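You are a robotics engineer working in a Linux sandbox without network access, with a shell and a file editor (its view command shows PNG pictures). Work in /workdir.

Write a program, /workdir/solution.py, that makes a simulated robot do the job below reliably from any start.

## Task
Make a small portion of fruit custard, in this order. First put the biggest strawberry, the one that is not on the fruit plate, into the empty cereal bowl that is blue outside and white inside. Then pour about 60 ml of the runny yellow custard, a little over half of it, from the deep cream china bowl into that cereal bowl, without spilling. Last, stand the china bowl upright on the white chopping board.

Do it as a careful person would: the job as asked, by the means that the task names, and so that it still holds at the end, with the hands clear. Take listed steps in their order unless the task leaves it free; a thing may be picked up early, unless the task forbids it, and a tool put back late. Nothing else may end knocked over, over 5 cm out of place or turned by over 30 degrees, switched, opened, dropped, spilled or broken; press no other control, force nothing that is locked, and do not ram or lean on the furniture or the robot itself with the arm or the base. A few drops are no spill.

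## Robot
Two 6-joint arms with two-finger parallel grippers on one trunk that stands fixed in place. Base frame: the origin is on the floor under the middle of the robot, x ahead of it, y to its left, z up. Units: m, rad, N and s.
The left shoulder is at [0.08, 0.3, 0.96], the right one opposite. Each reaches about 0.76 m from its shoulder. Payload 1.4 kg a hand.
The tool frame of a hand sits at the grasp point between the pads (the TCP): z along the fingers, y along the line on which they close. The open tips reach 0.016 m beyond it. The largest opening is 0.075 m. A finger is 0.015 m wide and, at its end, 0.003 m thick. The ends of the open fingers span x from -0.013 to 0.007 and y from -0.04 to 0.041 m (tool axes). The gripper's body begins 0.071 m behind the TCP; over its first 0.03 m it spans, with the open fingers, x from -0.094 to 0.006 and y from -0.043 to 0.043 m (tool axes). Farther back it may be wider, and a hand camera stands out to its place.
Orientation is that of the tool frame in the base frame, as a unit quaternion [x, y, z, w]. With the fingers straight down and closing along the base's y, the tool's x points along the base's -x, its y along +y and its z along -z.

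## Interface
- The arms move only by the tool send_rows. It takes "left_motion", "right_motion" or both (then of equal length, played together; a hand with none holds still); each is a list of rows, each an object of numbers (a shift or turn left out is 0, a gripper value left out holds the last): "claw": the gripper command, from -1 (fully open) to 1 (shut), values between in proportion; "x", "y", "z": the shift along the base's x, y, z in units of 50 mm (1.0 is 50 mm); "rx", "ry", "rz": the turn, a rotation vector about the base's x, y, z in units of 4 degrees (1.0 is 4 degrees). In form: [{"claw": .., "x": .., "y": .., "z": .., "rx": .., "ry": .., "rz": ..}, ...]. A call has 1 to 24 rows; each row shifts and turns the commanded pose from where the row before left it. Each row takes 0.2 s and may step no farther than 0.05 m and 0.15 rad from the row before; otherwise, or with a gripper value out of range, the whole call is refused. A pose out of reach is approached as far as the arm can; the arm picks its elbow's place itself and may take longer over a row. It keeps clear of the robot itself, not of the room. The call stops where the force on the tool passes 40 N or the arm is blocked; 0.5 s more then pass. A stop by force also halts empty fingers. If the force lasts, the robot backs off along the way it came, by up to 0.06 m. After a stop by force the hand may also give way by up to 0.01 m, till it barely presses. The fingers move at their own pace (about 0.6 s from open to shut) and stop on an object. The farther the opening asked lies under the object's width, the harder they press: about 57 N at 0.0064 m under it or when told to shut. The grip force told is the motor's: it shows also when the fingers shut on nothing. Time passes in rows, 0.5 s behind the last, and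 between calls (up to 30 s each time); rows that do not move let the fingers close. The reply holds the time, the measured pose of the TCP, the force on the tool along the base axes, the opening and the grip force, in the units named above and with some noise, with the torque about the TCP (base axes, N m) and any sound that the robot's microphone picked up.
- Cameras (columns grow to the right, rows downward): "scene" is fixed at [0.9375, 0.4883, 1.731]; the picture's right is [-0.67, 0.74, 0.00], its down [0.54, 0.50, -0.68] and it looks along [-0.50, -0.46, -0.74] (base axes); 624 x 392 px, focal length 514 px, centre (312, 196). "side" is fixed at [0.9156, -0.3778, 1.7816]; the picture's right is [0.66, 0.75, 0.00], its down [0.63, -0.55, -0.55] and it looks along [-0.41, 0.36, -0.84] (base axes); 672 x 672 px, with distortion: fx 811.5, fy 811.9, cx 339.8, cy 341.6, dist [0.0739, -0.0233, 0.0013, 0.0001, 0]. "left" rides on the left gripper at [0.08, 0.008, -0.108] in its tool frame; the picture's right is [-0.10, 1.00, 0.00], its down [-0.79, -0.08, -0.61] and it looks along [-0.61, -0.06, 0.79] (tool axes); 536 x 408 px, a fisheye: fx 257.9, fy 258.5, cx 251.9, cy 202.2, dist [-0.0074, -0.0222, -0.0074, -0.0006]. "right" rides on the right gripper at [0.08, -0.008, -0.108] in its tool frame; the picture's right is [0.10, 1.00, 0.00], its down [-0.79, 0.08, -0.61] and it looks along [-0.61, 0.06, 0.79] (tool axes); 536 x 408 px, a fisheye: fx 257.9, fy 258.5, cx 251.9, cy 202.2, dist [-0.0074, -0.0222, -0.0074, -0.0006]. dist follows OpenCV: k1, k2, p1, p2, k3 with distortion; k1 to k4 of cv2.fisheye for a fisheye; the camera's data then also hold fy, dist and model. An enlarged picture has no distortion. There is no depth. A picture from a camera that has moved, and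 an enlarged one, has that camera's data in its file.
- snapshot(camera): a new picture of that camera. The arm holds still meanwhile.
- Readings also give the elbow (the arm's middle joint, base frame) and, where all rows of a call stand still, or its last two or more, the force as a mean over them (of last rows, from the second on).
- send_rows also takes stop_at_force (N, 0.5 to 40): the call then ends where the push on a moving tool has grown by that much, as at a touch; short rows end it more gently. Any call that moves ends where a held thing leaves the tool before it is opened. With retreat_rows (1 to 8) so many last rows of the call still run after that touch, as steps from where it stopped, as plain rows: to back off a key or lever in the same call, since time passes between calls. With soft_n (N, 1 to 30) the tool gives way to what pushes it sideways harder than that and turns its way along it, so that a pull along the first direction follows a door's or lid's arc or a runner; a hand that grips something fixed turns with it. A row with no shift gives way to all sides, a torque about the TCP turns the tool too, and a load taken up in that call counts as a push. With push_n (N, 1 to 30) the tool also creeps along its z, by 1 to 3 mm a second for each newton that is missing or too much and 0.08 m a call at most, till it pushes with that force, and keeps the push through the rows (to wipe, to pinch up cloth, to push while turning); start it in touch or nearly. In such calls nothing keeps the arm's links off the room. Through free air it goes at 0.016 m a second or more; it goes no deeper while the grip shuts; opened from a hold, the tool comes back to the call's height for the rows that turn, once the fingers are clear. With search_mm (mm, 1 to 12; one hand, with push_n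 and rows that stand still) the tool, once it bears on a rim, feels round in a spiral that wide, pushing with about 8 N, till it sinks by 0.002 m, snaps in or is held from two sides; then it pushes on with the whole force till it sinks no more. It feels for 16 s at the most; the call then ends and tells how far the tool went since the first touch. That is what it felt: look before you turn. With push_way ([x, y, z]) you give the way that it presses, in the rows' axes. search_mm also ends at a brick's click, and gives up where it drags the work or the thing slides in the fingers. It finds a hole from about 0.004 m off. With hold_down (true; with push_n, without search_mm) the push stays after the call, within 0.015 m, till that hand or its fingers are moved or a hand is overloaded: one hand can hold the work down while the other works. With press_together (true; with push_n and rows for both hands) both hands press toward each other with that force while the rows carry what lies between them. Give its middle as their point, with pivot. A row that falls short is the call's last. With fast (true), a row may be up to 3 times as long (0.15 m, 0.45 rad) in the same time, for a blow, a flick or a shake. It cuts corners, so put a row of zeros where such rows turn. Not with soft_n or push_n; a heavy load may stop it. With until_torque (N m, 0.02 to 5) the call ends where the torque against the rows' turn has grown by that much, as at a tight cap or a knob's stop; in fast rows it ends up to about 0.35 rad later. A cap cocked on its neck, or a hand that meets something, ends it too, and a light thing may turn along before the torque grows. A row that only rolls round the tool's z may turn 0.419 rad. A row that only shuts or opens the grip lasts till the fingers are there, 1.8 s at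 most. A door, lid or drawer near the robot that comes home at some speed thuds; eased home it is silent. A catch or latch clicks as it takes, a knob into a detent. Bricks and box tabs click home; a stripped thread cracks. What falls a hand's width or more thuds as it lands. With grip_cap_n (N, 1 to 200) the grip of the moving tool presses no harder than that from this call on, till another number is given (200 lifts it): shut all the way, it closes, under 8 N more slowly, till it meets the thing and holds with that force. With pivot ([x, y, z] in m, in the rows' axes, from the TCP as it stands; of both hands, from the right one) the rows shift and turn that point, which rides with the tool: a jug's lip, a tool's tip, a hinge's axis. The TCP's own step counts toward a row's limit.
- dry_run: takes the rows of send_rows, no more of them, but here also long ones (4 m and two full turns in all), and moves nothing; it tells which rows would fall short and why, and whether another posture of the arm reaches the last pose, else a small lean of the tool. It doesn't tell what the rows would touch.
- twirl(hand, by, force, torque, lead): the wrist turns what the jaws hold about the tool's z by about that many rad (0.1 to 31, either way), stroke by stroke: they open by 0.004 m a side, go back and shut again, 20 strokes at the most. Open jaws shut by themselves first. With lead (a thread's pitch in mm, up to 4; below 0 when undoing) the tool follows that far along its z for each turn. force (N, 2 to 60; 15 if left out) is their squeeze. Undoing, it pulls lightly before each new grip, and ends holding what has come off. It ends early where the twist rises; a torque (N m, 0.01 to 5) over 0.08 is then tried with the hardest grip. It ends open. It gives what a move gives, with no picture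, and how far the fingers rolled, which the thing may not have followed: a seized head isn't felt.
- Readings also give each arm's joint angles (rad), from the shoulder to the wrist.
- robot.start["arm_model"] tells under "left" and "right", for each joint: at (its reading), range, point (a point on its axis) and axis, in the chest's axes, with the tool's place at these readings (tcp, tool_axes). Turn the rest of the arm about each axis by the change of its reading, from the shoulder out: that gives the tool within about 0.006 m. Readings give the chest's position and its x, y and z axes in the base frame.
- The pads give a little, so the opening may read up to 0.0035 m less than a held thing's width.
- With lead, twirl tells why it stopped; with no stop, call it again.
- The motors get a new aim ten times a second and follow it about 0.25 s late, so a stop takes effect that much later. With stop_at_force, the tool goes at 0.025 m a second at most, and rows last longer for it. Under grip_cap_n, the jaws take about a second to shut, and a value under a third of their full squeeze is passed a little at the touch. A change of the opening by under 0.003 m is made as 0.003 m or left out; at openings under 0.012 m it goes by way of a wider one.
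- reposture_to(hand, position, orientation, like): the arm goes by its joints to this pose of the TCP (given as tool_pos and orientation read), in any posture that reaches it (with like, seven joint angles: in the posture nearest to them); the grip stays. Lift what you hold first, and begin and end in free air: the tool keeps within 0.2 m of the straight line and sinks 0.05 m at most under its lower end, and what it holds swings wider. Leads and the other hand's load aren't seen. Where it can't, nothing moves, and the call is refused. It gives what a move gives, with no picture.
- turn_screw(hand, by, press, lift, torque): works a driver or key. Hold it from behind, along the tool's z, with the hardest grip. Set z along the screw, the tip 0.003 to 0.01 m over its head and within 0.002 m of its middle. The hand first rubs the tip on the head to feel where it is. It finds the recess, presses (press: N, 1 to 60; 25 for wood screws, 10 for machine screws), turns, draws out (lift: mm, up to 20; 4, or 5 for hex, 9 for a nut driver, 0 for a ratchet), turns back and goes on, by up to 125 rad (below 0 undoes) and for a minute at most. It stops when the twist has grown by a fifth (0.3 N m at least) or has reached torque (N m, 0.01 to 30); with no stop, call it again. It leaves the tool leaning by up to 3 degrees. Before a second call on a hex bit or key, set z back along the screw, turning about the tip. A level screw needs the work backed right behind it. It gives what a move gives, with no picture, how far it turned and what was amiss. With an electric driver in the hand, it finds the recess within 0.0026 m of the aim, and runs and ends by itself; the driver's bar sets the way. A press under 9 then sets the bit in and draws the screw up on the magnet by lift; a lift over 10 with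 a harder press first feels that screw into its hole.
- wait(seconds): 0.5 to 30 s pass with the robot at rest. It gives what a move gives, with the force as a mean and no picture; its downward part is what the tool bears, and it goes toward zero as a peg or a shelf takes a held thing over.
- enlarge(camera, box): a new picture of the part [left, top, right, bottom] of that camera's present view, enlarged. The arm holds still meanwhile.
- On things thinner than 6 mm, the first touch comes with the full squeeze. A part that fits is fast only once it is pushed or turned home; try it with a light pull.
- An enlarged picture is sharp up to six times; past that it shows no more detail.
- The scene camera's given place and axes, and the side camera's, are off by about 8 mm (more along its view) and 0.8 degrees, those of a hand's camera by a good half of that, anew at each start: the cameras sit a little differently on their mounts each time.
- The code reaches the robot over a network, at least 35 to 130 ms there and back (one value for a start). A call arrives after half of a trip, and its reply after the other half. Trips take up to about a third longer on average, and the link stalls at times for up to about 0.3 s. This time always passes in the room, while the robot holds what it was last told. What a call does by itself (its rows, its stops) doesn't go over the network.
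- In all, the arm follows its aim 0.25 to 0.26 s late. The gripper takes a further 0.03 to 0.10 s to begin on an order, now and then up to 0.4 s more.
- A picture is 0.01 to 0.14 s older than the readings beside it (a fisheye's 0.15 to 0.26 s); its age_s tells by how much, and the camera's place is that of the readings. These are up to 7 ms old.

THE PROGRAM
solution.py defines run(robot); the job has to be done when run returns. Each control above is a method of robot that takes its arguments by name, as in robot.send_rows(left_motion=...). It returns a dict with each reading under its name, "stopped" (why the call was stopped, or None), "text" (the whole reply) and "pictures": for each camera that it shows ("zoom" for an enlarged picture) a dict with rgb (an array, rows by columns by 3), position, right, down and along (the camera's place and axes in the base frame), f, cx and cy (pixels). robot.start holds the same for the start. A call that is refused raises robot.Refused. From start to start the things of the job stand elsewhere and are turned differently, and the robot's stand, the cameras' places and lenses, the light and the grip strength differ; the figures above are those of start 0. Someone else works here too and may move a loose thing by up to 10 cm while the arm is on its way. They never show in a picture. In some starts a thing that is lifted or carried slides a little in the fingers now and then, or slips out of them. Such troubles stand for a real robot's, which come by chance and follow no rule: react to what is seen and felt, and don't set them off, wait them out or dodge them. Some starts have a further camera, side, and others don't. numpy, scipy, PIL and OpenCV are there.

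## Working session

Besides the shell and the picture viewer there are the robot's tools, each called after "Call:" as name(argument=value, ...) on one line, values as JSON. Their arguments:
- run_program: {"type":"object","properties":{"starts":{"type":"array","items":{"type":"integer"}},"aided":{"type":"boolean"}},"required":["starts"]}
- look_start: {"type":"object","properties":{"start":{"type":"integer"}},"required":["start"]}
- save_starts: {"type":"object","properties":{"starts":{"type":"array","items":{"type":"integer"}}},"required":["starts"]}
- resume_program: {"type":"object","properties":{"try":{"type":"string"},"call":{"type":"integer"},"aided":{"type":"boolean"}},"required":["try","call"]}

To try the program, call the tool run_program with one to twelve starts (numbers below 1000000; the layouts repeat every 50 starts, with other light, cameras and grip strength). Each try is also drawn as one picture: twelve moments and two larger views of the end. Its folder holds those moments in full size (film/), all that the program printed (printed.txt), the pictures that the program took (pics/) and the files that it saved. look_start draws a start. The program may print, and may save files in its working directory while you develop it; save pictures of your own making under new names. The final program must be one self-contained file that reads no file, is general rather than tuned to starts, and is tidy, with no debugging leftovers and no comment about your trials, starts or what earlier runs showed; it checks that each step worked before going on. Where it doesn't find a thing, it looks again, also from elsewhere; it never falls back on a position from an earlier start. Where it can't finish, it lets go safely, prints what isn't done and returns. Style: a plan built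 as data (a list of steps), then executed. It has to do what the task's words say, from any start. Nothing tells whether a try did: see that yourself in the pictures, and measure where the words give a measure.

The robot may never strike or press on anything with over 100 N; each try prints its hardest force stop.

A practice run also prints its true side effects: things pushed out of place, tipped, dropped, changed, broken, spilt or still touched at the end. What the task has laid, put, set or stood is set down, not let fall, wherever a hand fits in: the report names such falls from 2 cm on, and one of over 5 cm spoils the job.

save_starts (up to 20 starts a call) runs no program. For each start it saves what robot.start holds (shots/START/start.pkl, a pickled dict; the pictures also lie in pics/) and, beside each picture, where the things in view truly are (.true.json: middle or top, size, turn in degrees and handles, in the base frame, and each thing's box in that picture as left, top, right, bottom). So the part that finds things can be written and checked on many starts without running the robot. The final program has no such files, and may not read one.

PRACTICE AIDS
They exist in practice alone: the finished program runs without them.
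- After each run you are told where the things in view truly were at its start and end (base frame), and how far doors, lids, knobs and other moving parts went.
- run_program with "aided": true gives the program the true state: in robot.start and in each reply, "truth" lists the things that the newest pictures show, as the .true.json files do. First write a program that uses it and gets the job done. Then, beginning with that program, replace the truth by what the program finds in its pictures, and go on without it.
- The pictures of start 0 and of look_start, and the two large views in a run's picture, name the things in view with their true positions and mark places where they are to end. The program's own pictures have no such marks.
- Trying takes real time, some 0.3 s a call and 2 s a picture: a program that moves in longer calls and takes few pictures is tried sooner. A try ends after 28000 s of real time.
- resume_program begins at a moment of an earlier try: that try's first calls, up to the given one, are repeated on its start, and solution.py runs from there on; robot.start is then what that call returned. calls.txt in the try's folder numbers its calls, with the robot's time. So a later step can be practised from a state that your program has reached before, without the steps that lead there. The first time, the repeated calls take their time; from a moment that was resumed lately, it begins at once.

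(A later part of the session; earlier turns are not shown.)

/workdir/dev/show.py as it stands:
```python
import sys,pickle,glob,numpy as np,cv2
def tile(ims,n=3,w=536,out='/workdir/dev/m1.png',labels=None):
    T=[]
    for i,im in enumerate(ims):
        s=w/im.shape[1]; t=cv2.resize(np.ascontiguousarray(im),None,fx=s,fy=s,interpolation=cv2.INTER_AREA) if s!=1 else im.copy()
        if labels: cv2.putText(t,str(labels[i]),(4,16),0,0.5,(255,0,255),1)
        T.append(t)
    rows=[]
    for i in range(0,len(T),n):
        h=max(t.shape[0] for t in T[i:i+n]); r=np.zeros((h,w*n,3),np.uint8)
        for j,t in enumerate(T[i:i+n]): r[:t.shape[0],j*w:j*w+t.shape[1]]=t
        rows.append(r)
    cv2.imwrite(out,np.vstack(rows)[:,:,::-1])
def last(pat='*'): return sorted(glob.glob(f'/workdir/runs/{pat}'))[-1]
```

Call:
run_program(starts=[917446,124341,89488,904990,573703,793367,845857,399012,225029,314743,549528,44531])

```text
start 917446: the program ran to its end; ended at 209 s after 163 calls; force stops 0; side effects: none; picture: runs/088_start917446/film.png
truly, at the start (base frame, m): big strawberry middle [0.447, -0.154, 0.918], turned -62.0 degrees; cereal bowl middle [0.6, -0.107, 0.934], turned 163.0 degrees; deep china bowl middle [0.482, -0.327, 0.926], turned 175.0 degrees; chopping board top [0.525, 0.17, 0.912], turned -90.0 degrees; chopping board middle [0.525, 0.17, 0.906], turned -90.0 degrees; top counter drawer middle [0.632, -0.3, 0.771], slid to 0.0 (shut 0.0, open 0.475); spoon middle [0.682, -0.365, 0.909], turned 85.0 degrees; baking cupboard door middle [0.434, 0.313, 0.506], turned to 0.0 degrees (shut 0.0, open 108.0); kitchen scale tare button middle [0.708, 0.239, 0.919], slid to -0.0 (shut 0.0, open 0.002); second counter drawer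 middle [0.632, -0.3, 0.629], slid to 0.0 (shut 0.0, open 0.475)
truly, at the end (base frame, m): big strawberry middle [0.621, -0.097, 0.927], turned -63.0 degrees; cereal bowl middle [0.6, -0.107, 0.934], turned 163.0 degrees; deep china bowl middle [0.549, 0.104, 0.938], turned -135.0 degrees; chopping board top [0.525, 0.17, 0.912], turned -90.0 degrees; chopping board middle [0.525, 0.17, 0.906], turned -90.0 degrees; spoon middle [0.682, -0.365, 0.909], turned 85.0 degrees; top counter drawer middle [0.632, -0.3, 0.771], slid to 0.0 (shut 0.0, open 0.475)
truly, parts that move: top counter drawer slides from 0 (shut) to 475 (open) mm: 0 at the start, 0 to 0 on the way, 0 at the end; baking cupboard door turns from 0 (shut) to 108 (open) degrees: 0 at the start, 0 to 0 on the way, 0 at the end; kitchen scale tare button slides from 0 (shut) to 2 (open) mm: -0 at the start, -0 to -0 on the way, -0 at the end; second counter drawer slides from 0 (shut) to 475 (open) mm: 0 at the start, 0 to 0 on the way, 0 at the end
All steps are done, with about 59 ml of custard poured.

start 124341: the program ran to its end; ended at 204 s after 163 calls; force stops 0; side effects: none; picture: runs/088_start124341/film.png
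truly, at the start (base frame, m): big strawberry middle [0.427, -0.148, 0.918], turned 81.0 degrees; cereal bowl middle [0.592, -0.145, 0.934], turned -90.0 degrees; deep china bowl middle [0.475, -0.299, 0.926], turned 170.0 degrees; chopping board top [0.555, 0.137, 0.912], turned -90.0 degrees; chopping board middle [0.555, 0.137, 0.906], turned -90.0 degrees; top counter drawer middle [0.632, -0.3, 0.771], slid to 0.0 (shut 0.0, open 0.475); spoon middle [0.682, -0.365, 0.909], turned 85.0 degrees; baking cupboard door middle [0.434, 0.313, 0.506], turned to 0.0 degrees (shut 0.0, open 108.0); kitchen scale tare button middle [0.708, 0.239, 0.919], slid to -0.0 (shut 0.0, open 0.002); second counter drawer middle [0.632, -0.3, 0.629], slid to 0.0 (shut 0.0, open 0.475)
truly, at the end (base frame, m): big strawberry middle [0.612, -0.141, 0.927], turned 72.0 degrees; cereal bowl middle [0.592, -0.145, 0.934], turned -90.0 degrees; deep china bowl middle [0.577, 0.066, 0.938], turned -153.0 degrees; chopping board top [0.555, 0.137, 0.912], turned -90.0 degrees; chopping board middle [0.555, 0.137, 0.906], turned -90.0 degrees; spoon middle [0.682, -0.365, 0.909], turned 85.0 degrees; top counter drawer middle [0.632, -0.3, 0.771], slid to 0.0 (shut 0.0, open 0.475)
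truly, parts that move: top counter drawer slides from 0 (shut) to 475 (open) mm: 0 at the start, 0 to 0 on the way, 0 at the end; baking cupboard door turns from 0 (shut) to 108 (open) degrees: 0 at the start, 0 to 0 on the way, 0 at the end; kitchen scale tare button slides from 0 (shut) to 2 (open) mm: -0 at the start, -0 to -0 on the way, -0 at the end; second counter drawer slides from 0 (shut) to 475 (open) mm: 0 at the start, 0 to 0 on the way, 0 at the end
All steps are done, with about 62 ml of custard poured.

start 89488: the program ran to its end; ended at 211 s after 165 calls; force stops 0; side effects: none; picture: runs/088_start89488/film.png
truly, at the start (base frame, m): big strawberry middle [0.478, 0.003, 0.918], turned 164.0 degrees; cereal bowl middle [0.608, -0.131, 0.934], turned -90.0 degrees; deep china bowl middle [0.503, -0.309, 0.926], turned 160.0 degrees; chopping board top [0.513, 0.317, 0.912], turned -74.0 degrees; chopping board middle [0.513, 0.317, 0.906], turned -74.0 degrees; top counter drawer middle [0.632, -0.25, 0.771], slid to 0.0 (shut 0.0, open 0.475); spoon middle [0.682, -0.315, 0.909], turned 85.0 degrees; kitchen scale tare button middle [0.708, 0.289, 0.919], slid to -0.0 (shut 0.0, open 0.002); baking cupboard door middle [0.434, 0.363, 0.506], turned to 0.0 degrees (shut 0.0, open 108.0); second counter drawer middle [0.632, -0.25, 0.629], slid to 0.0 (shut 0.0, open 0.475)
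truly, at the end (base frame, m): big strawberry middle [0.612, -0.132, 0.926], turned 144.0 degrees; cereal bowl middle [0.608, -0.131, 0.934], turned -90.0 degrees; deep china bowl middle [0.522, 0.217, 0.938], turned -145.0 degrees; chopping board top [0.513, 0.317, 0.912], turned -74.0 degrees; chopping board middle [0.513, 0.317, 0.906], turned -74.0 degrees; spoon middle [0.682, -0.315, 0.909], turned 85.0 degrees; top counter drawer middle [0.632, -0.25, 0.771], slid to 0.0 (shut 0.0, open 0.475); kitchen scale tare button middle [0.708, 0.289, 0.919], slid to -0.0 (shut 0.0, open 0.002)
truly, parts that move: top counter drawer slides from 0 (shut) to 475 (open) mm: 0 at the start, 0 to 0 on the way, 0 at the end; kitchen scale tare button slides from 0 (shut) to 2 (open) mm: -0 at the start, -0 to -0 on the way, -0 at the end; baking cupboard door turns from 0 (shut) to 108 (open) degrees: 0 at the start, 0 to 0 on the way, 0 at the end; second counter drawer slides from 0 (shut) to 475 (open) mm: 0 at the start, 0 to 0 on the way, 0 at the end
All steps are done, with about 61 ml of custard poured.

start 904990: the program ran to its end; ended at 212 s after 162 calls; force stops 0; side effects: none; picture: runs/088_start904990/film.png
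truly, at the start (base frame, m): big strawberry middle [0.425, -0.064, 0.918], turned -57.0 degrees; cereal bowl middle [0.592, -0.095, 0.934], turned -90.0 degrees; deep china bowl middle [0.505, -0.308, 0.926], turned 31.0 degrees; chopping board top [0.499, 0.186, 0.912], turned 86.0 degrees; chopping board middle [0.499, 0.186, 0.906], turned 86.0 degrees; top counter drawer middle [0.632, -0.25, 0.771], slid to 0.0 (shut 0.0, open 0.475); spoon middle [0.682, -0.315, 0.909], turned 85.0 degrees; kitchen scale tare button middle [0.708, 0.289, 0.919], slid to -0.0 (shut 0.0, open 0.002); baking cupboard door middle [0.434, 0.363, 0.506], turned to 0.0 degrees (shut 0.0, open 108.0); second counter drawer middle [0.632, -0.25, 0.629], slid to 0.0 (shut 0.0, open 0.475)
truly, at the end (base frame, m): big strawberry middle [0.61, -0.089, 0.926], turned -64.0 degrees; cereal bowl middle [0.592, -0.095, 0.934], turned -90.0 degrees; deep china bowl middle [0.518, 0.12, 0.938], turned 74.0 degrees; chopping board top [0.499, 0.186, 0.912], turned 86.0 degrees; chopping board middle [0.499, 0.186, 0.906], turned 86.0 degrees; spoon middle [0.682, -0.315, 0.909], turned 85.0 degrees; kitchen scale tare button middle [0.708, 0.289, 0.919], slid to -0.0 (shut 0.0, open 0.002); top counter drawer middle [0.632, -0.25, 0.771], slid to 0.0 (shut 0.0, open 0.475)
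truly, parts that move: top counter drawer slides from 0 (shut) to 475 (open) mm: 0 at the start, 0 to 0 on the way, 0 at the end; kitchen scale tare button slides from 0 (shut) to 2 (open) mm: -0 at the start, -0 to -0 on the way, -0 at the end; baking cupboard door turns from 0 (shut) to 108 (open) degrees: 0 at the start, 0 to 0 on the way, 0 at the end; second counter drawer slides from 0 (shut) to 475 (open) mm: 0 at the start, 0 to 0 on the way, 0 at the end
All steps are done, with about 62 ml of custard poured.

start 573703: the program ran to its end; ended at 240 s after 190 calls; force stops 0; side effects: none; picture: runs/088_start573703/film.png
truly, at the start (base frame, m): big strawberry middle [0.428, -0.006, 0.918], turned 68.0 degrees; cereal bowl middle [0.612, -0.039, 0.934], turned -104.0 degrees; deep china bowl middle [0.554, -0.32, 0.926], turned 128.0 degrees; chopping board top [0.476, 0.314, 0.912], turned 98.0 degrees; chopping board middle [0.476, 0.314, 0.906], turned 98.0 degrees; top counter drawer middle [0.632, -0.25, 0.771], slid to 0.0 (shut 0.0, open 0.475); spoon middle [0.682, -0.315, 0.909], turned 85.0 degrees; kitchen scale tare button middle [0.708, 0.289, 0.919], slid to -0.0 (shut 0.0, open 0.002); baking cupboard door middle [0.434, 0.363, 0.506], turned to 0.0 degrees (shut 0.0, open 108.0); second counter drawer middle [0.632, -0.25, 0.629], slid to 0.0 (shut 0.0, open 0.475)
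truly, at the end (base frame, m): big strawberry middle [0.632, -0.031, 0.928], turned 56.0 degrees; cereal bowl middle [0.612, -0.039, 0.934], turned -104.0 degrees; deep china bowl middle [0.475, 0.241, 0.938], turned -175.0 degrees; chopping board top [0.476, 0.314, 0.912], turned 98.0 degrees; chopping board middle [0.476, 0.314, 0.906], turned 98.0 degrees; spoon middle [0.682, -0.315, 0.909], turned 85.0 degrees; kitchen scale tare button middle [0.708, 0.289, 0.919], slid to -0.0 (shut 0.0, open 0.002); top counter drawer middle [0.632, -0.25, 0.771], slid to 0.0 (shut 0.0, open 0.475)
truly, parts that move: top counter drawer slides from 0 (shut) to 475 (open) mm: 0 at the start, 0 to 0 on the way, 0 at the end; kitchen scale tare button slides from 0 (shut) to 2 (open) mm: -0 at the start, -0 to -0 on the way, -0 at the end; baking cupboard door turns from 0 (shut) to 108 (open) degrees: 0 at the start, 0 to 0 on the way, 0 at the end; second counter drawer slides from 0 (shut) to 475 (open) mm: 0 at the start, 0 to 0 on the way, 0 at the end
All steps are done, with about 58 ml of custard poured.

start 793367: the program ran to its end; ended at 250 s after 194 calls; force stops 0; side effects: spilled 22 ml or g; something was spilt; picture: runs/088_start793367/film.png
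truly, at the start (base frame, m): big strawberry middle [0.461, -0.164, 0.918], turned -38.0 degrees; cereal bowl middle [0.611, -0.072, 0.934], turned 169.0 degrees; deep china bowl middle [0.578, -0.342, 0.926], turned -4.0 degrees; chopping board top [0.506, 0.129, 0.912], turned 180.0 degrees; chopping board middle [0.506, 0.129, 0.906], turned 180.0 degrees; top counter drawer middle [0.632, -0.25, 0.771], slid to 0.0 (shut 0.0, open 0.475); spoon middle [0.682, -0.315, 0.909], turned 85.0 degrees; kitchen scale tare button middle [0.708, 0.289, 0.919], slid to -0.0 (shut 0.0, open 0.002); baking cupboard door middle [0.434, 0.363, 0.506], turned to 0.0 degrees (shut 0.0, open 108.0); second counter drawer middle [0.632, -0.25, 0.629], slid to 0.0 (shut 0.0, open 0.475)
truly, at the end (base frame, m): big strawberry middle [0.634, -0.064, 0.928], turned -37.0 degrees; cereal bowl middle [0.611, -0.072, 0.934], turned 169.0 degrees; deep china bowl middle [0.577, 0.112, 0.938], turned -5.0 degrees; chopping board top [0.506, 0.129, 0.912], turned 180.0 degrees; chopping board middle [0.506, 0.129, 0.906], turned 180.0 degrees; spoon middle [0.682, -0.315, 0.909], turned 85.0 degrees; top counter drawer middle [0.632, -0.25, 0.771], slid to 0.0 (shut 0.0, open 0.475)
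truly, parts that move: top counter drawer slides from 0 (shut) to 475 (open) mm: 0 at the start, 0 to 0 on the way, 0 at the end; kitchen scale tare button slides from 0 (shut) to 2 (open) mm: -0 at the start, -0 to -0 on the way, -0 at the end; baking cupboard door turns from 0 (shut) to 108 (open) degrees: 0 at the start, 0 to 0 on the way, 0 at the end; second counter drawer slides from 0 (shut) to 475 (open) mm: 0 at the start, 0 to 0 on the way, 0 at the end
Trouble while trying to pour 60 ml of custard into the cereal bowl: the right arm was stopped: stopped in row 6 (right hand): the held thing left the tool; the commanded pose is now the measured one.
Trouble while trying to pour 60 ml of custard into the cereal bowl: the right arm was stopped: stopped in row 5 (right hand): the held thing left the tool; the commanded pose is now the measured one.
All steps are done, with about 57 ml of custard poured.
The china bowl slipped out of the fingers on the way, so custard may have been spilt.

start 845857: the program ran to its end; ended at 358 s after 324 calls; force stops 0; side effects: none; picture: runs/088_start845857/film.png
truly, at the start (base frame, m): big strawberry middle [0.448, -0.128, 0.918], turned -61.0 degrees; cereal bowl middle [0.601, -0.051, 0.934], turned -98.0 degrees; deep china bowl middle [0.536, -0.261, 0.926], turned -146.0 degrees; chopping board top [0.483, 0.222, 0.912], turned -79.0 degrees; chopping board middle [0.483, 0.222, 0.906], turned -79.0 degrees; top counter drawer middle [0.632, -0.25, 0.771], slid to 0.0 (shut 0.0, open 0.475); spoon middle [0.682, -0.315, 0.909], turned 85.0 degrees; kitchen scale tare button middle [0.708, 0.289, 0.919], slid to -0.0 (shut 0.0, open 0.002); baking cupboard door middle [0.434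, 0.363, 0.506], turned to 0.0 degrees (shut 0.0, open 108.0); second counter drawer middle [0.632, -0.25, 0.629], slid to 0.0 (shut 0.0, open 0.475)
truly, at the end (base frame, m): big strawberry middle [0.579, -0.061, 0.922], turned -56.0 degrees; cereal bowl middle [0.601, -0.051, 0.934], turned -98.0 degrees; deep china bowl middle [0.499, 0.174, 0.938], turned -124.0 degrees; chopping board top [0.483, 0.222, 0.912], turned -79.0 degrees; chopping board middle [0.483, 0.222, 0.906], turned -79.0 degrees; spoon middle [0.682, -0.315, 0.909], turned 85.0 degrees; kitchen scale tare button middle [0.708, 0.289, 0.919], slid to -0.0 (shut 0.0, open 0.002); top counter drawer middle [0.632, -0.25, 0.771], slid to 0.0 (shut 0.0, open 0.475)
truly, parts that move: top counter drawer slides from 0 (shut) to 475 (open) mm: 0 at the start, 0 to 0 on the way, 0 at the end; kitchen scale tare button slides from 0 (shut) to 2 (open) mm: -0 at the start, -0 to -0 on the way, -0 at the end; baking cupboard door turns from 0 (shut) to 108 (open) degrees: 0 at the start, 0 to 0 on the way, 0 at the end; second counter drawer slides from 0 (shut) to 475 (open) mm: 0 at the start, 0 to 0 on the way, 0 at the end
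Trouble while trying to pour 60 ml of custard into the cereal bowl: the china bowl has slid too far in the fingers.
All steps are done, with about 56 ml of custard poured.

start 399012: the program ran to its end; ended at 216 s after 178 calls; force stops 0; side effects: none; picture: runs/088_start399012/film.png
truly, at the start (base frame, m): big strawberry middle [0.426, -0.169, 0.918], turned -56.0 degrees; cereal bowl middle [0.598, -0.112, 0.934], turned -65.0 degrees; deep china bowl middle [0.538, -0.414, 0.926], turned 11.0 degrees; chopping board top [0.501, 0.251, 0.912], turned -90.0 degrees; chopping board middle [0.501, 0.251, 0.906], turned -90.0 degrees; top counter drawer middle [0.632, -0.3, 0.771], slid to 0.0 (shut 0.0, open 0.475); spoon middle [0.682, -0.365, 0.909], turned 85.0 degrees; baking cupboard door middle [0.434, 0.313, 0.506], turned to 0.0 degrees (shut 0.0, open 108.0); kitchen scale tare button middle [0.708, 0.239, 0.919], slid to -0.0 (shut 0.0, open 0.002); second counter drawer middle [0.632, -0.3, 0.629], slid to 0.0 (shut 0.0, open 0.475)
truly, at the end (base frame, m): big strawberry middle [0.62, -0.106, 0.926], turned -47.0 degrees; cereal bowl middle [0.598, -0.112, 0.934], turned -65.0 degrees; deep china bowl middle [0.521, 0.179, 0.938], turned 70.0 degrees; chopping board top [0.501, 0.251, 0.912], turned -90.0 degrees; chopping board middle [0.501, 0.251, 0.906], turned -90.0 degrees; spoon middle [0.682, -0.365, 0.909], turned 85.0 degrees; top counter drawer middle [0.632, -0.3, 0.771], slid to 0.0 (shut 0.0, open 0.475)
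truly, parts that move: top counter drawer slides from 0 (shut) to 475 (open) mm: 0 at the start, 0 to 0 on the way, 0 at the end; baking cupboard door turns from 0 (shut) to 108 (open) degrees: 0 at the start, 0 to 0 on the way, 0 at the end; kitchen scale tare button slides from 0 (shut) to 2 (open) mm: -0 at the start, -0 to -0 on the way, -0 at the end; second counter drawer slides from 0 (shut) to 475 (open) mm: 0 at the start, 0 to 0 on the way, 0 at the end
All steps are done, with about 62 ml of custard poured.

start 225029: the program ran to its end; ended at 198 s after 161 calls; force stops 0; side effects: none; picture: runs/088_start225029/film.png
truly, at the start (base frame, m): big strawberry middle [0.395, -0.104, 0.918], turned -110.0 degrees; cereal bowl middle [0.516, -0.039, 0.934], turned -89.0 degrees; deep china bowl middle [0.419, -0.219, 0.926], turned 116.0 degrees; chopping board top [0.455, 0.225, 0.912], turned -105.0 degrees; chopping board middle [0.455, 0.225, 0.906], turned -105.0 degrees; top counter drawer middle [0.582, -0.2, 0.771], slid to 0.0 (shut 0.0, open 0.475); kitchen scale tare button middle [0.658, 0.339, 0.919], slid to -0.0 (shut 0.0, open 0.002); spoon middle [0.632, -0.265, 0.909], turned 85.0 degrees; baking cupboard door middle [0.384, 0.413, 0.506], turned to 0.0 degrees (shut 0.0, open 108.0); whisk middle [0.675, -0.53, 0.927], turned 86.0 degrees; second counter drawer middle [0.582, -0.2, 0.629], slid to 0.0 (shut 0.0, open 0.475)
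truly, at the end (base frame, m): big strawberry middle [0.532, -0.031, 0.926], turned -50.0 degrees; cereal bowl middle [0.516, -0.039, 0.934], turned -89.0 degrees; deep china bowl middle [0.455, 0.162, 0.938], turned 156.0 degrees; chopping board top [0.455, 0.225, 0.912], turned -105.0 degrees; chopping board middle [0.455, 0.225, 0.906], turned -105.0 degrees; kitchen scale tare button middle [0.658, 0.339, 0.919], slid to -0.0 (shut 0.0, open 0.002); spoon middle [0.632, -0.265, 0.909], turned 85.0 degrees
truly, parts that move: top counter drawer slides from 0 (shut) to 475 (open) mm: 0 at the start, 0 to 0 on the way, 0 at the end; kitchen scale tare button slides from 0 (shut) to 2 (open) mm: -0 at the start, -0 to -0 on the way, -0 at the end; baking cupboard door turns from 0 (shut) to 108 (open) degrees: 0 at the start, 0 to 0 on the way, 0 at the end; second counter drawer slides from 0 (shut) to 475 (open) mm: 0 at the start, 0 to 0 on the way, 0 at the end
All steps are done, with about 59 ml of custard poured.

start 314743: the program ran to its end; ended at 360 s after 312 calls; force stops 0; side effects: none; picture: runs/088_start314743/film.png
truly, at the start (base frame, m): big strawberry middle [0.521, -0.129, 0.918], turned -122.0 degrees; cereal bowl middle [0.761, 0.0, 0.934], turned 106.0 degrees; deep china bowl middle [0.623, -0.262, 0.926], turned 21.0 degrees; chopping board top [0.6, 0.281, 0.912], turned 93.0 degrees; chopping board middle [0.6, 0.281, 0.906], turned 93.0 degrees; top counter drawer middle [0.732, -0.25, 0.771], slid to 0.0 (shut 0.0, open 0.475); spoon middle [0.782, -0.315, 0.909], turned 85.0 degrees; baking cupboard door middle [0.534, 0.363, 0.506], turned to 0.0 degrees (shut 0.0, open 108.0); kitchen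 scale tare button middle [0.808, 0.289, 0.919], slid to -0.0 (shut 0.0, open 0.002); second counter drawer middle [0.732, -0.25, 0.629], slid to 0.0 (shut 0.0, open 0.475)
truly, at the end (base frame, m): big strawberry middle [0.758, -0.027, 0.927], turned -76.0 degrees; cereal bowl middle [0.742, -0.019, 0.934], turned 94.0 degrees; deep china bowl middle [0.557, 0.183, 0.938], turned 64.0 degrees; chopping board top [0.6, 0.281, 0.912], turned 93.0 degrees; chopping board middle [0.6, 0.281, 0.906], turned 93.0 degrees; spoon middle [0.782, -0.315, 0.909], turned 85.0 degrees
truly, parts that move: top counter drawer slides from 0 (shut) to 475 (open) mm: 0 at the start, 0 to 0 on the way, 0 at the end; baking cupboard door turns from 0 (shut) to 108 (open) degrees: 0 at the start, 0 to 0 on the way, 0 at the end; kitchen scale tare button slides from 0 (shut) to 2 (open) mm: -0 at the start, -0 to -0 on the way, -0 at the end; second counter drawer slides from 0 (shut) to 475 (open) mm: 0 at the start, 0 to 0 on the way, 0 at the end
Trouble while trying to pour 60 ml of custard into the cereal bowl: the left hand gets no view of the cereal bowl.
Trouble while trying to stand the china bowl on the chopping board: the right hand does not get to its place.
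All steps are done, with about 62 ml of custard poured.

start 549528: the program ran to its end; ended at 181 s after 142 calls; force stops 0; side effects: none; picture: runs/088_start549528/film.png
truly, at the start (base frame, m): big strawberry middle [0.413, -0.118, 0.918], turned -97.0 degrees; cereal bowl middle [0.613, -0.042, 0.934], turned 1.0 degrees; deep china bowl middle [0.446, -0.291, 0.926], turned -85.0 degrees; chopping board top [0.501, 0.277, 0.912], turned -106.0 degrees; chopping board middle [0.501, 0.277, 0.906], turned -106.0 degrees; top counter drawer middle [0.632, -0.25, 0.771], slid to 0.0 (shut 0.0, open 0.475); spoon middle [0.682, -0.315, 0.909], turned 85.0 degrees; kitchen scale tare button middle [0.708, 0.289, 0.919], slid to -0.0 (shut 0.0, open 0.002); baking cupboard door middle [0.434, 0.363, 0.506], turned to 0.0 degrees (shut 0.0, open 108.0); second counter drawer middle [0.632, -0.25, 0.629], slid to 0.0 (shut 0.0, open 0.475)
truly, at the end (base frame, m): big strawberry middle [0.616, -0.049, 0.925], turned -1.0 degrees; cereal bowl middle [0.613, -0.042, 0.934], turned 1.0 degrees; deep china bowl middle [0.468, 0.221, 0.938], turned -30.0 degrees; chopping board top [0.501, 0.277, 0.912], turned -106.0 degrees; chopping board middle [0.501, 0.277, 0.906], turned -106.0 degrees
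truly, parts that move: top counter drawer slides from 0 (shut) to 475 (open) mm: 0 at the start, 0 to 0 on the way, 0 at the end; kitchen scale tare button slides from 0 (shut) to 2 (open) mm: -0 at the start, -0 to -0 on the way, -0 at the end; baking cupboard door turns from 0 (shut) to 108 (open) degrees: 0 at the start, 0 to 0 on the way, 0 at the end; second counter drawer slides from 0 (shut) to 475 (open) mm: 0 at the start, 0 to 0 on the way, 0 at the end
All steps are done, with about 58 ml of custard poured.

start 44531: the program ran to its end; ended at 196 s after 160 calls; force stops 0; side effects: none; picture: runs/088_start44531/film.png
truly, at the start (base frame, m): big strawberry middle [0.413, -0.089, 0.918], turned 123.0 degrees; cereal bowl middle [0.537, -0.063, 0.934], turned -85.0 degrees; deep china bowl middle [0.454, -0.324, 0.926], turned 24.0 degrees; chopping board top [0.438, 0.228, 0.912], turned -78.0 degrees; top counter drawer middle [0.582, -0.25, 0.771], slid to 0.0 (shut 0.0, open 0.475); chopping board middle [0.438, 0.228, 0.906], turned -78.0 degrees; spoon middle [0.632, -0.315, 0.909], turned 85.0 degrees; second counter drawer middle [0.582, -0.25, 0.629], slid to 0.0 (shut 0.0, open 0.475); glass sugar bowl middle [0.72, -0.188, 0.926], turned -90.0 degrees
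truly, at the end (base frame, m): big strawberry middle [0.552, -0.058, 0.926], turned 139.0 degrees; cereal bowl middle [0.537, -0.063, 0.934], turned -85.0 degrees; deep china bowl middle [0.467, 0.159, 0.938], turned 77.0 degrees; chopping board top [0.438, 0.228, 0.912], turned -78.0 degrees; spoon middle [0.632, -0.315, 0.909], turned 85.0 degrees; top counter drawer middle [0.582, -0.25, 0.771], slid to 0.0 (shut 0.0, open 0.475)
truly, parts that move: top counter drawer slides from 0 (shut) to 475 (open) mm: 0 at the start, 0 to 0 on the way, 0 at the end; second counter drawer slides from 0 (shut) to 475 (open) mm: 0 at the start, 0 to 0 on the way, 0 at the end; kitchen scale tare button slides from 0 (shut) to 2 (open) mm: -0 at the start, -0 to -0 on the way, -0 at the end
All steps are done, with about 58 ml of custard poured.
```

```bash
cd /workdir; python3 dev/endcheck.py 088
```

```text
088_start124341 fit 0.81 under the line 82 ml, less berry 74 ml | All steps are done, with about 62 ml of custard poured.
088_start225029 fit 0.81 under the line 82 ml, less berry 74 ml | All steps are done, with about 59 ml of custard poured.
088_start314743 fit 0.78 under the line 86 ml, less berry 77 ml | All steps are done, with about 62 ml of custard poured.
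088_start399012 fit 0.78 under the line 82 ml, less berry 74 ml | All steps are done, with about 62 ml of custard poured.
088_start44531 fit 0.78 under the line 81 ml, less berry 73 ml | All steps are done, with about 58 ml of custard poured.
088_start549528 fit 0.76 under the line 81 ml, less berry 73 ml | All steps are done, with about 58 ml of custard poured.
088_start573703 fit 0.82 under the line 79 ml, less berry 71 ml | All steps are done, with about 58 ml of custard poured.
088_start793367 fit 0.81 under the line 78 ml, less berry 70 ml | The china bowl slipped out of the fingers on the way, so custard may have been spilt.
088_start845857 fit 0.78 under the line 78 ml, less berry 70 ml | All steps are done, with about 56 ml of custard poured.
088_start89488 fit 0.81 under the line 86 ml, less berry 76 ml | All steps are done, with about 61 ml of custard poured.
088_start904990 fit 0.82 under the line 82 ml, less berry 74 ml | All steps are done, with about 62 ml of custard poured.
088_start917446 fit 0.77 under the line 83 ml, less berry 74 ml | All steps are done, with about 59 ml of custard poured.
```

View /workdir/runs/088_start793367/film.png

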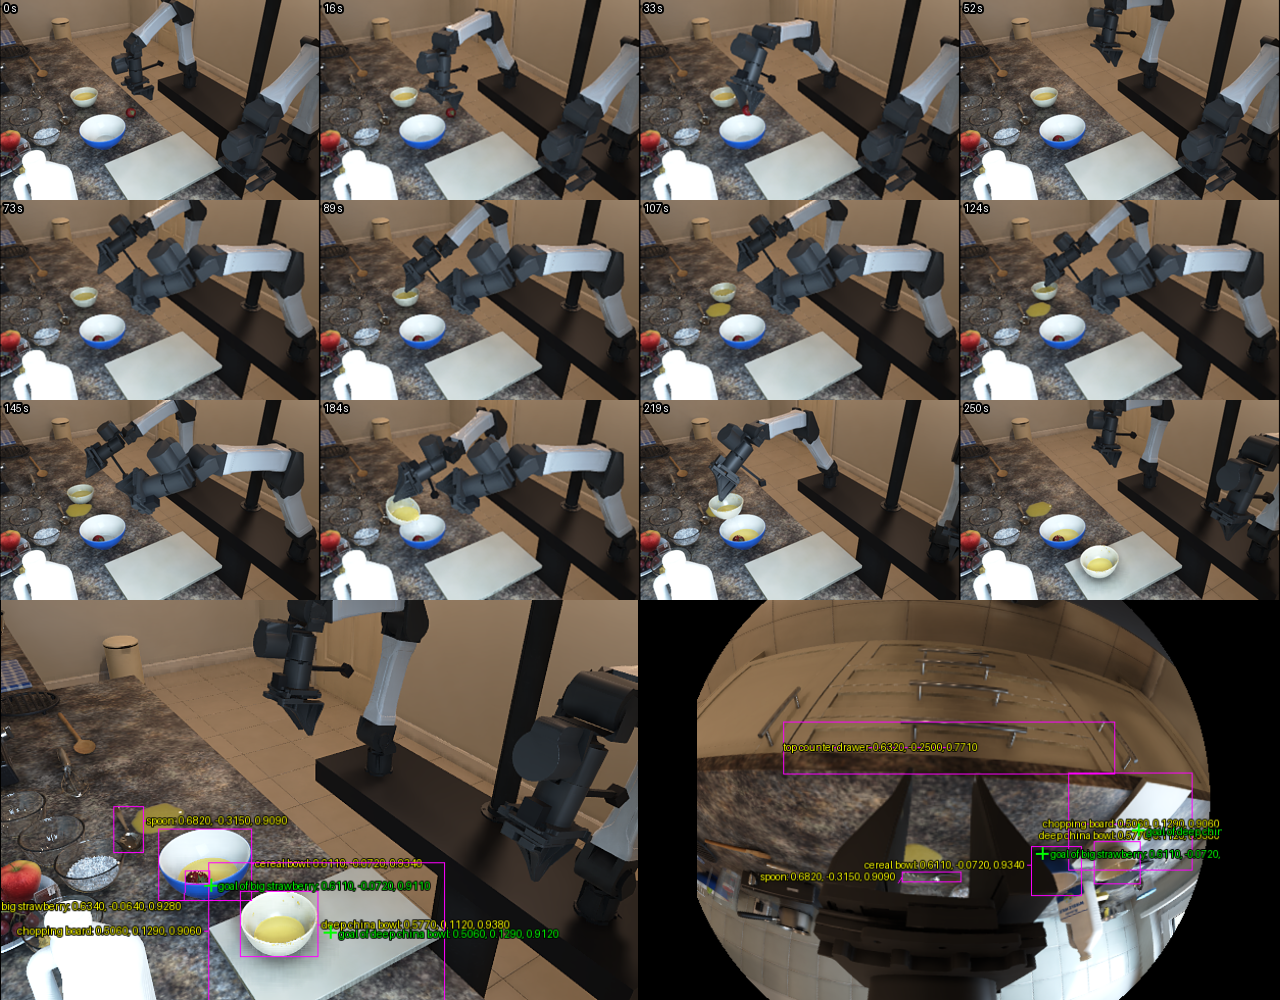

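View /workdir/runs/088_start845857/film.png

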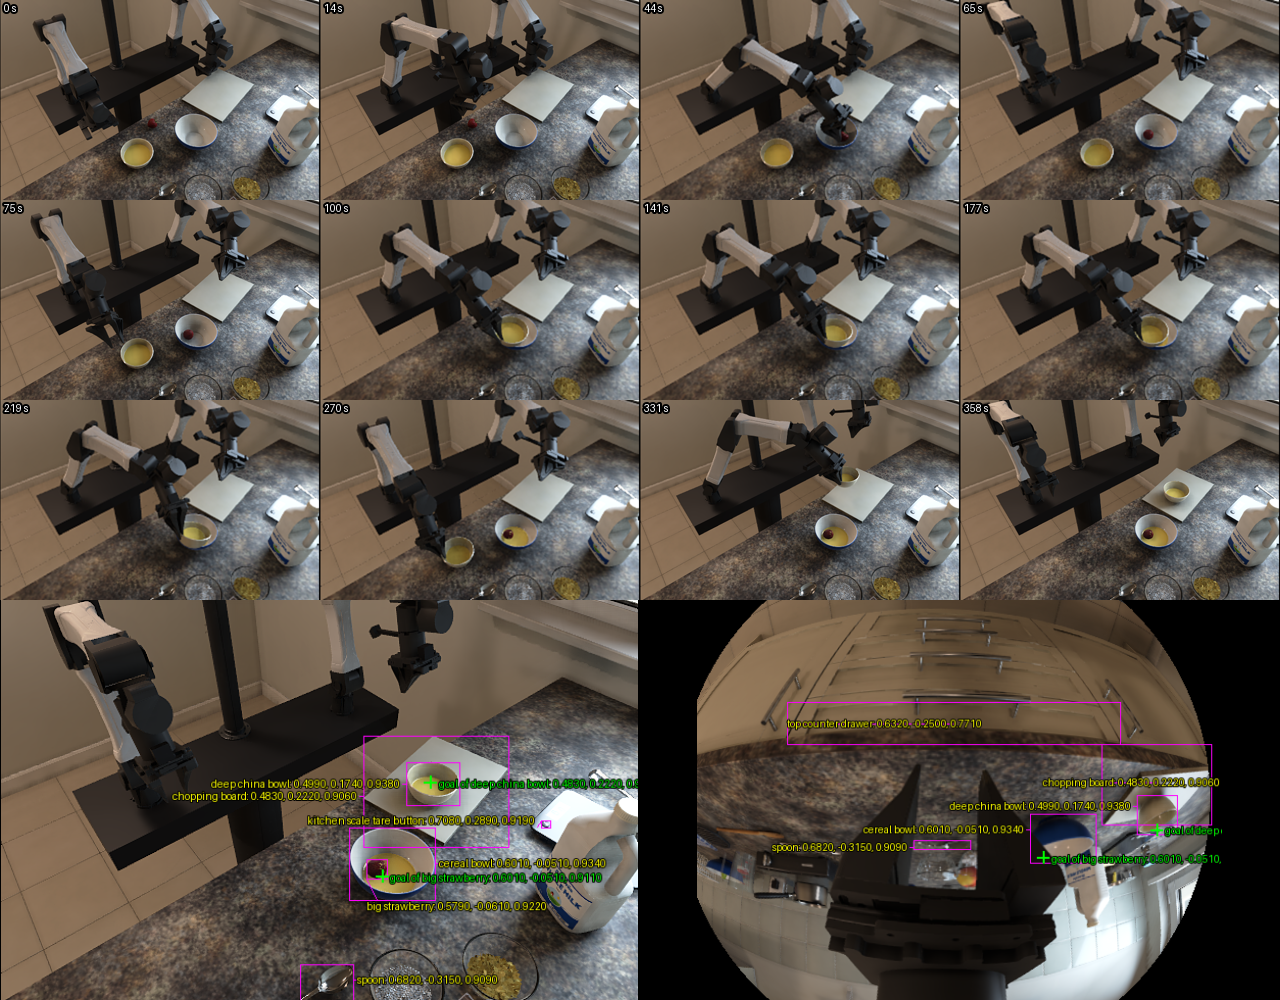

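View /workdir/dev/m1.png

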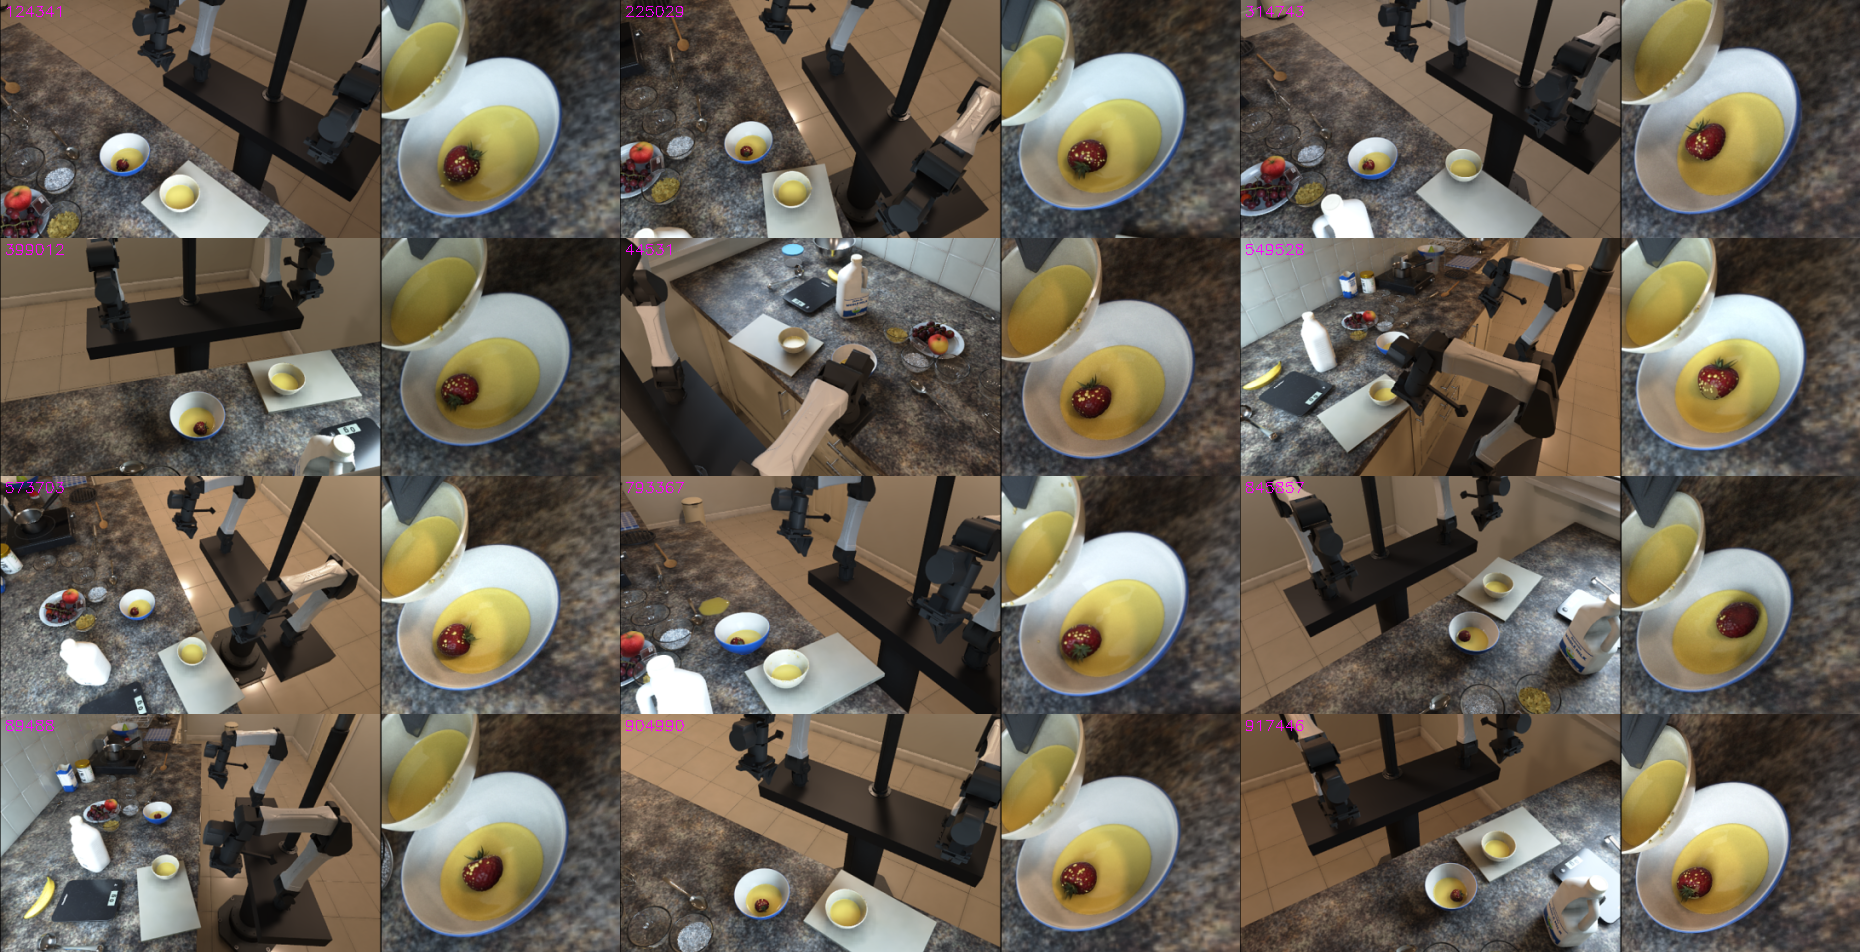

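```bash
cd /workdir; cmp solution.py runs/088_start44531/solution.py && echo same; grep -n "open(\|truth\|pickle\|DEV" solution.py | grep -v "\.open(\|def open" ; cat runs/088_*/printed.txt | sort | uniq -c
```

```text
same
      1 All steps are done, with about 56 ml of custard poured.
      1 All steps are done, with about 57 ml of custard poured.
      3 All steps are done, with about 58 ml of custard poured.
      2 All steps are done, with about 59 ml of custard poured.
      1 All steps are done, with about 61 ml of custard poured.
      4 All steps are done, with about 62 ml of custard poured.
      1 The china bowl slipped out of the fingers on the way, so custard may have been spilt.
      1 Trouble while trying to pour 60 ml of custard into the cereal bowl: the china bowl has slid too far in the fingers.
      1 Trouble while trying to pour 60 ml of custard into the cereal bowl: the left hand gets no view of the cereal bowl.
      1 Trouble while trying to pour 60 ml of custard into the cereal bowl: the right arm was stopped: stopped in row 5 (right hand): the held thing left the tool; the commanded pose is now the measured one.
      1 Trouble while trying to pour 60 ml of custard into the cereal bowl: the right arm was stopped: stopped in row 6 (right hand): the held thing left the tool; the commanded pose is now the measured one.
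      1 Trouble while trying to stand the china bowl on the chopping board: the right hand does not get to its place.
```

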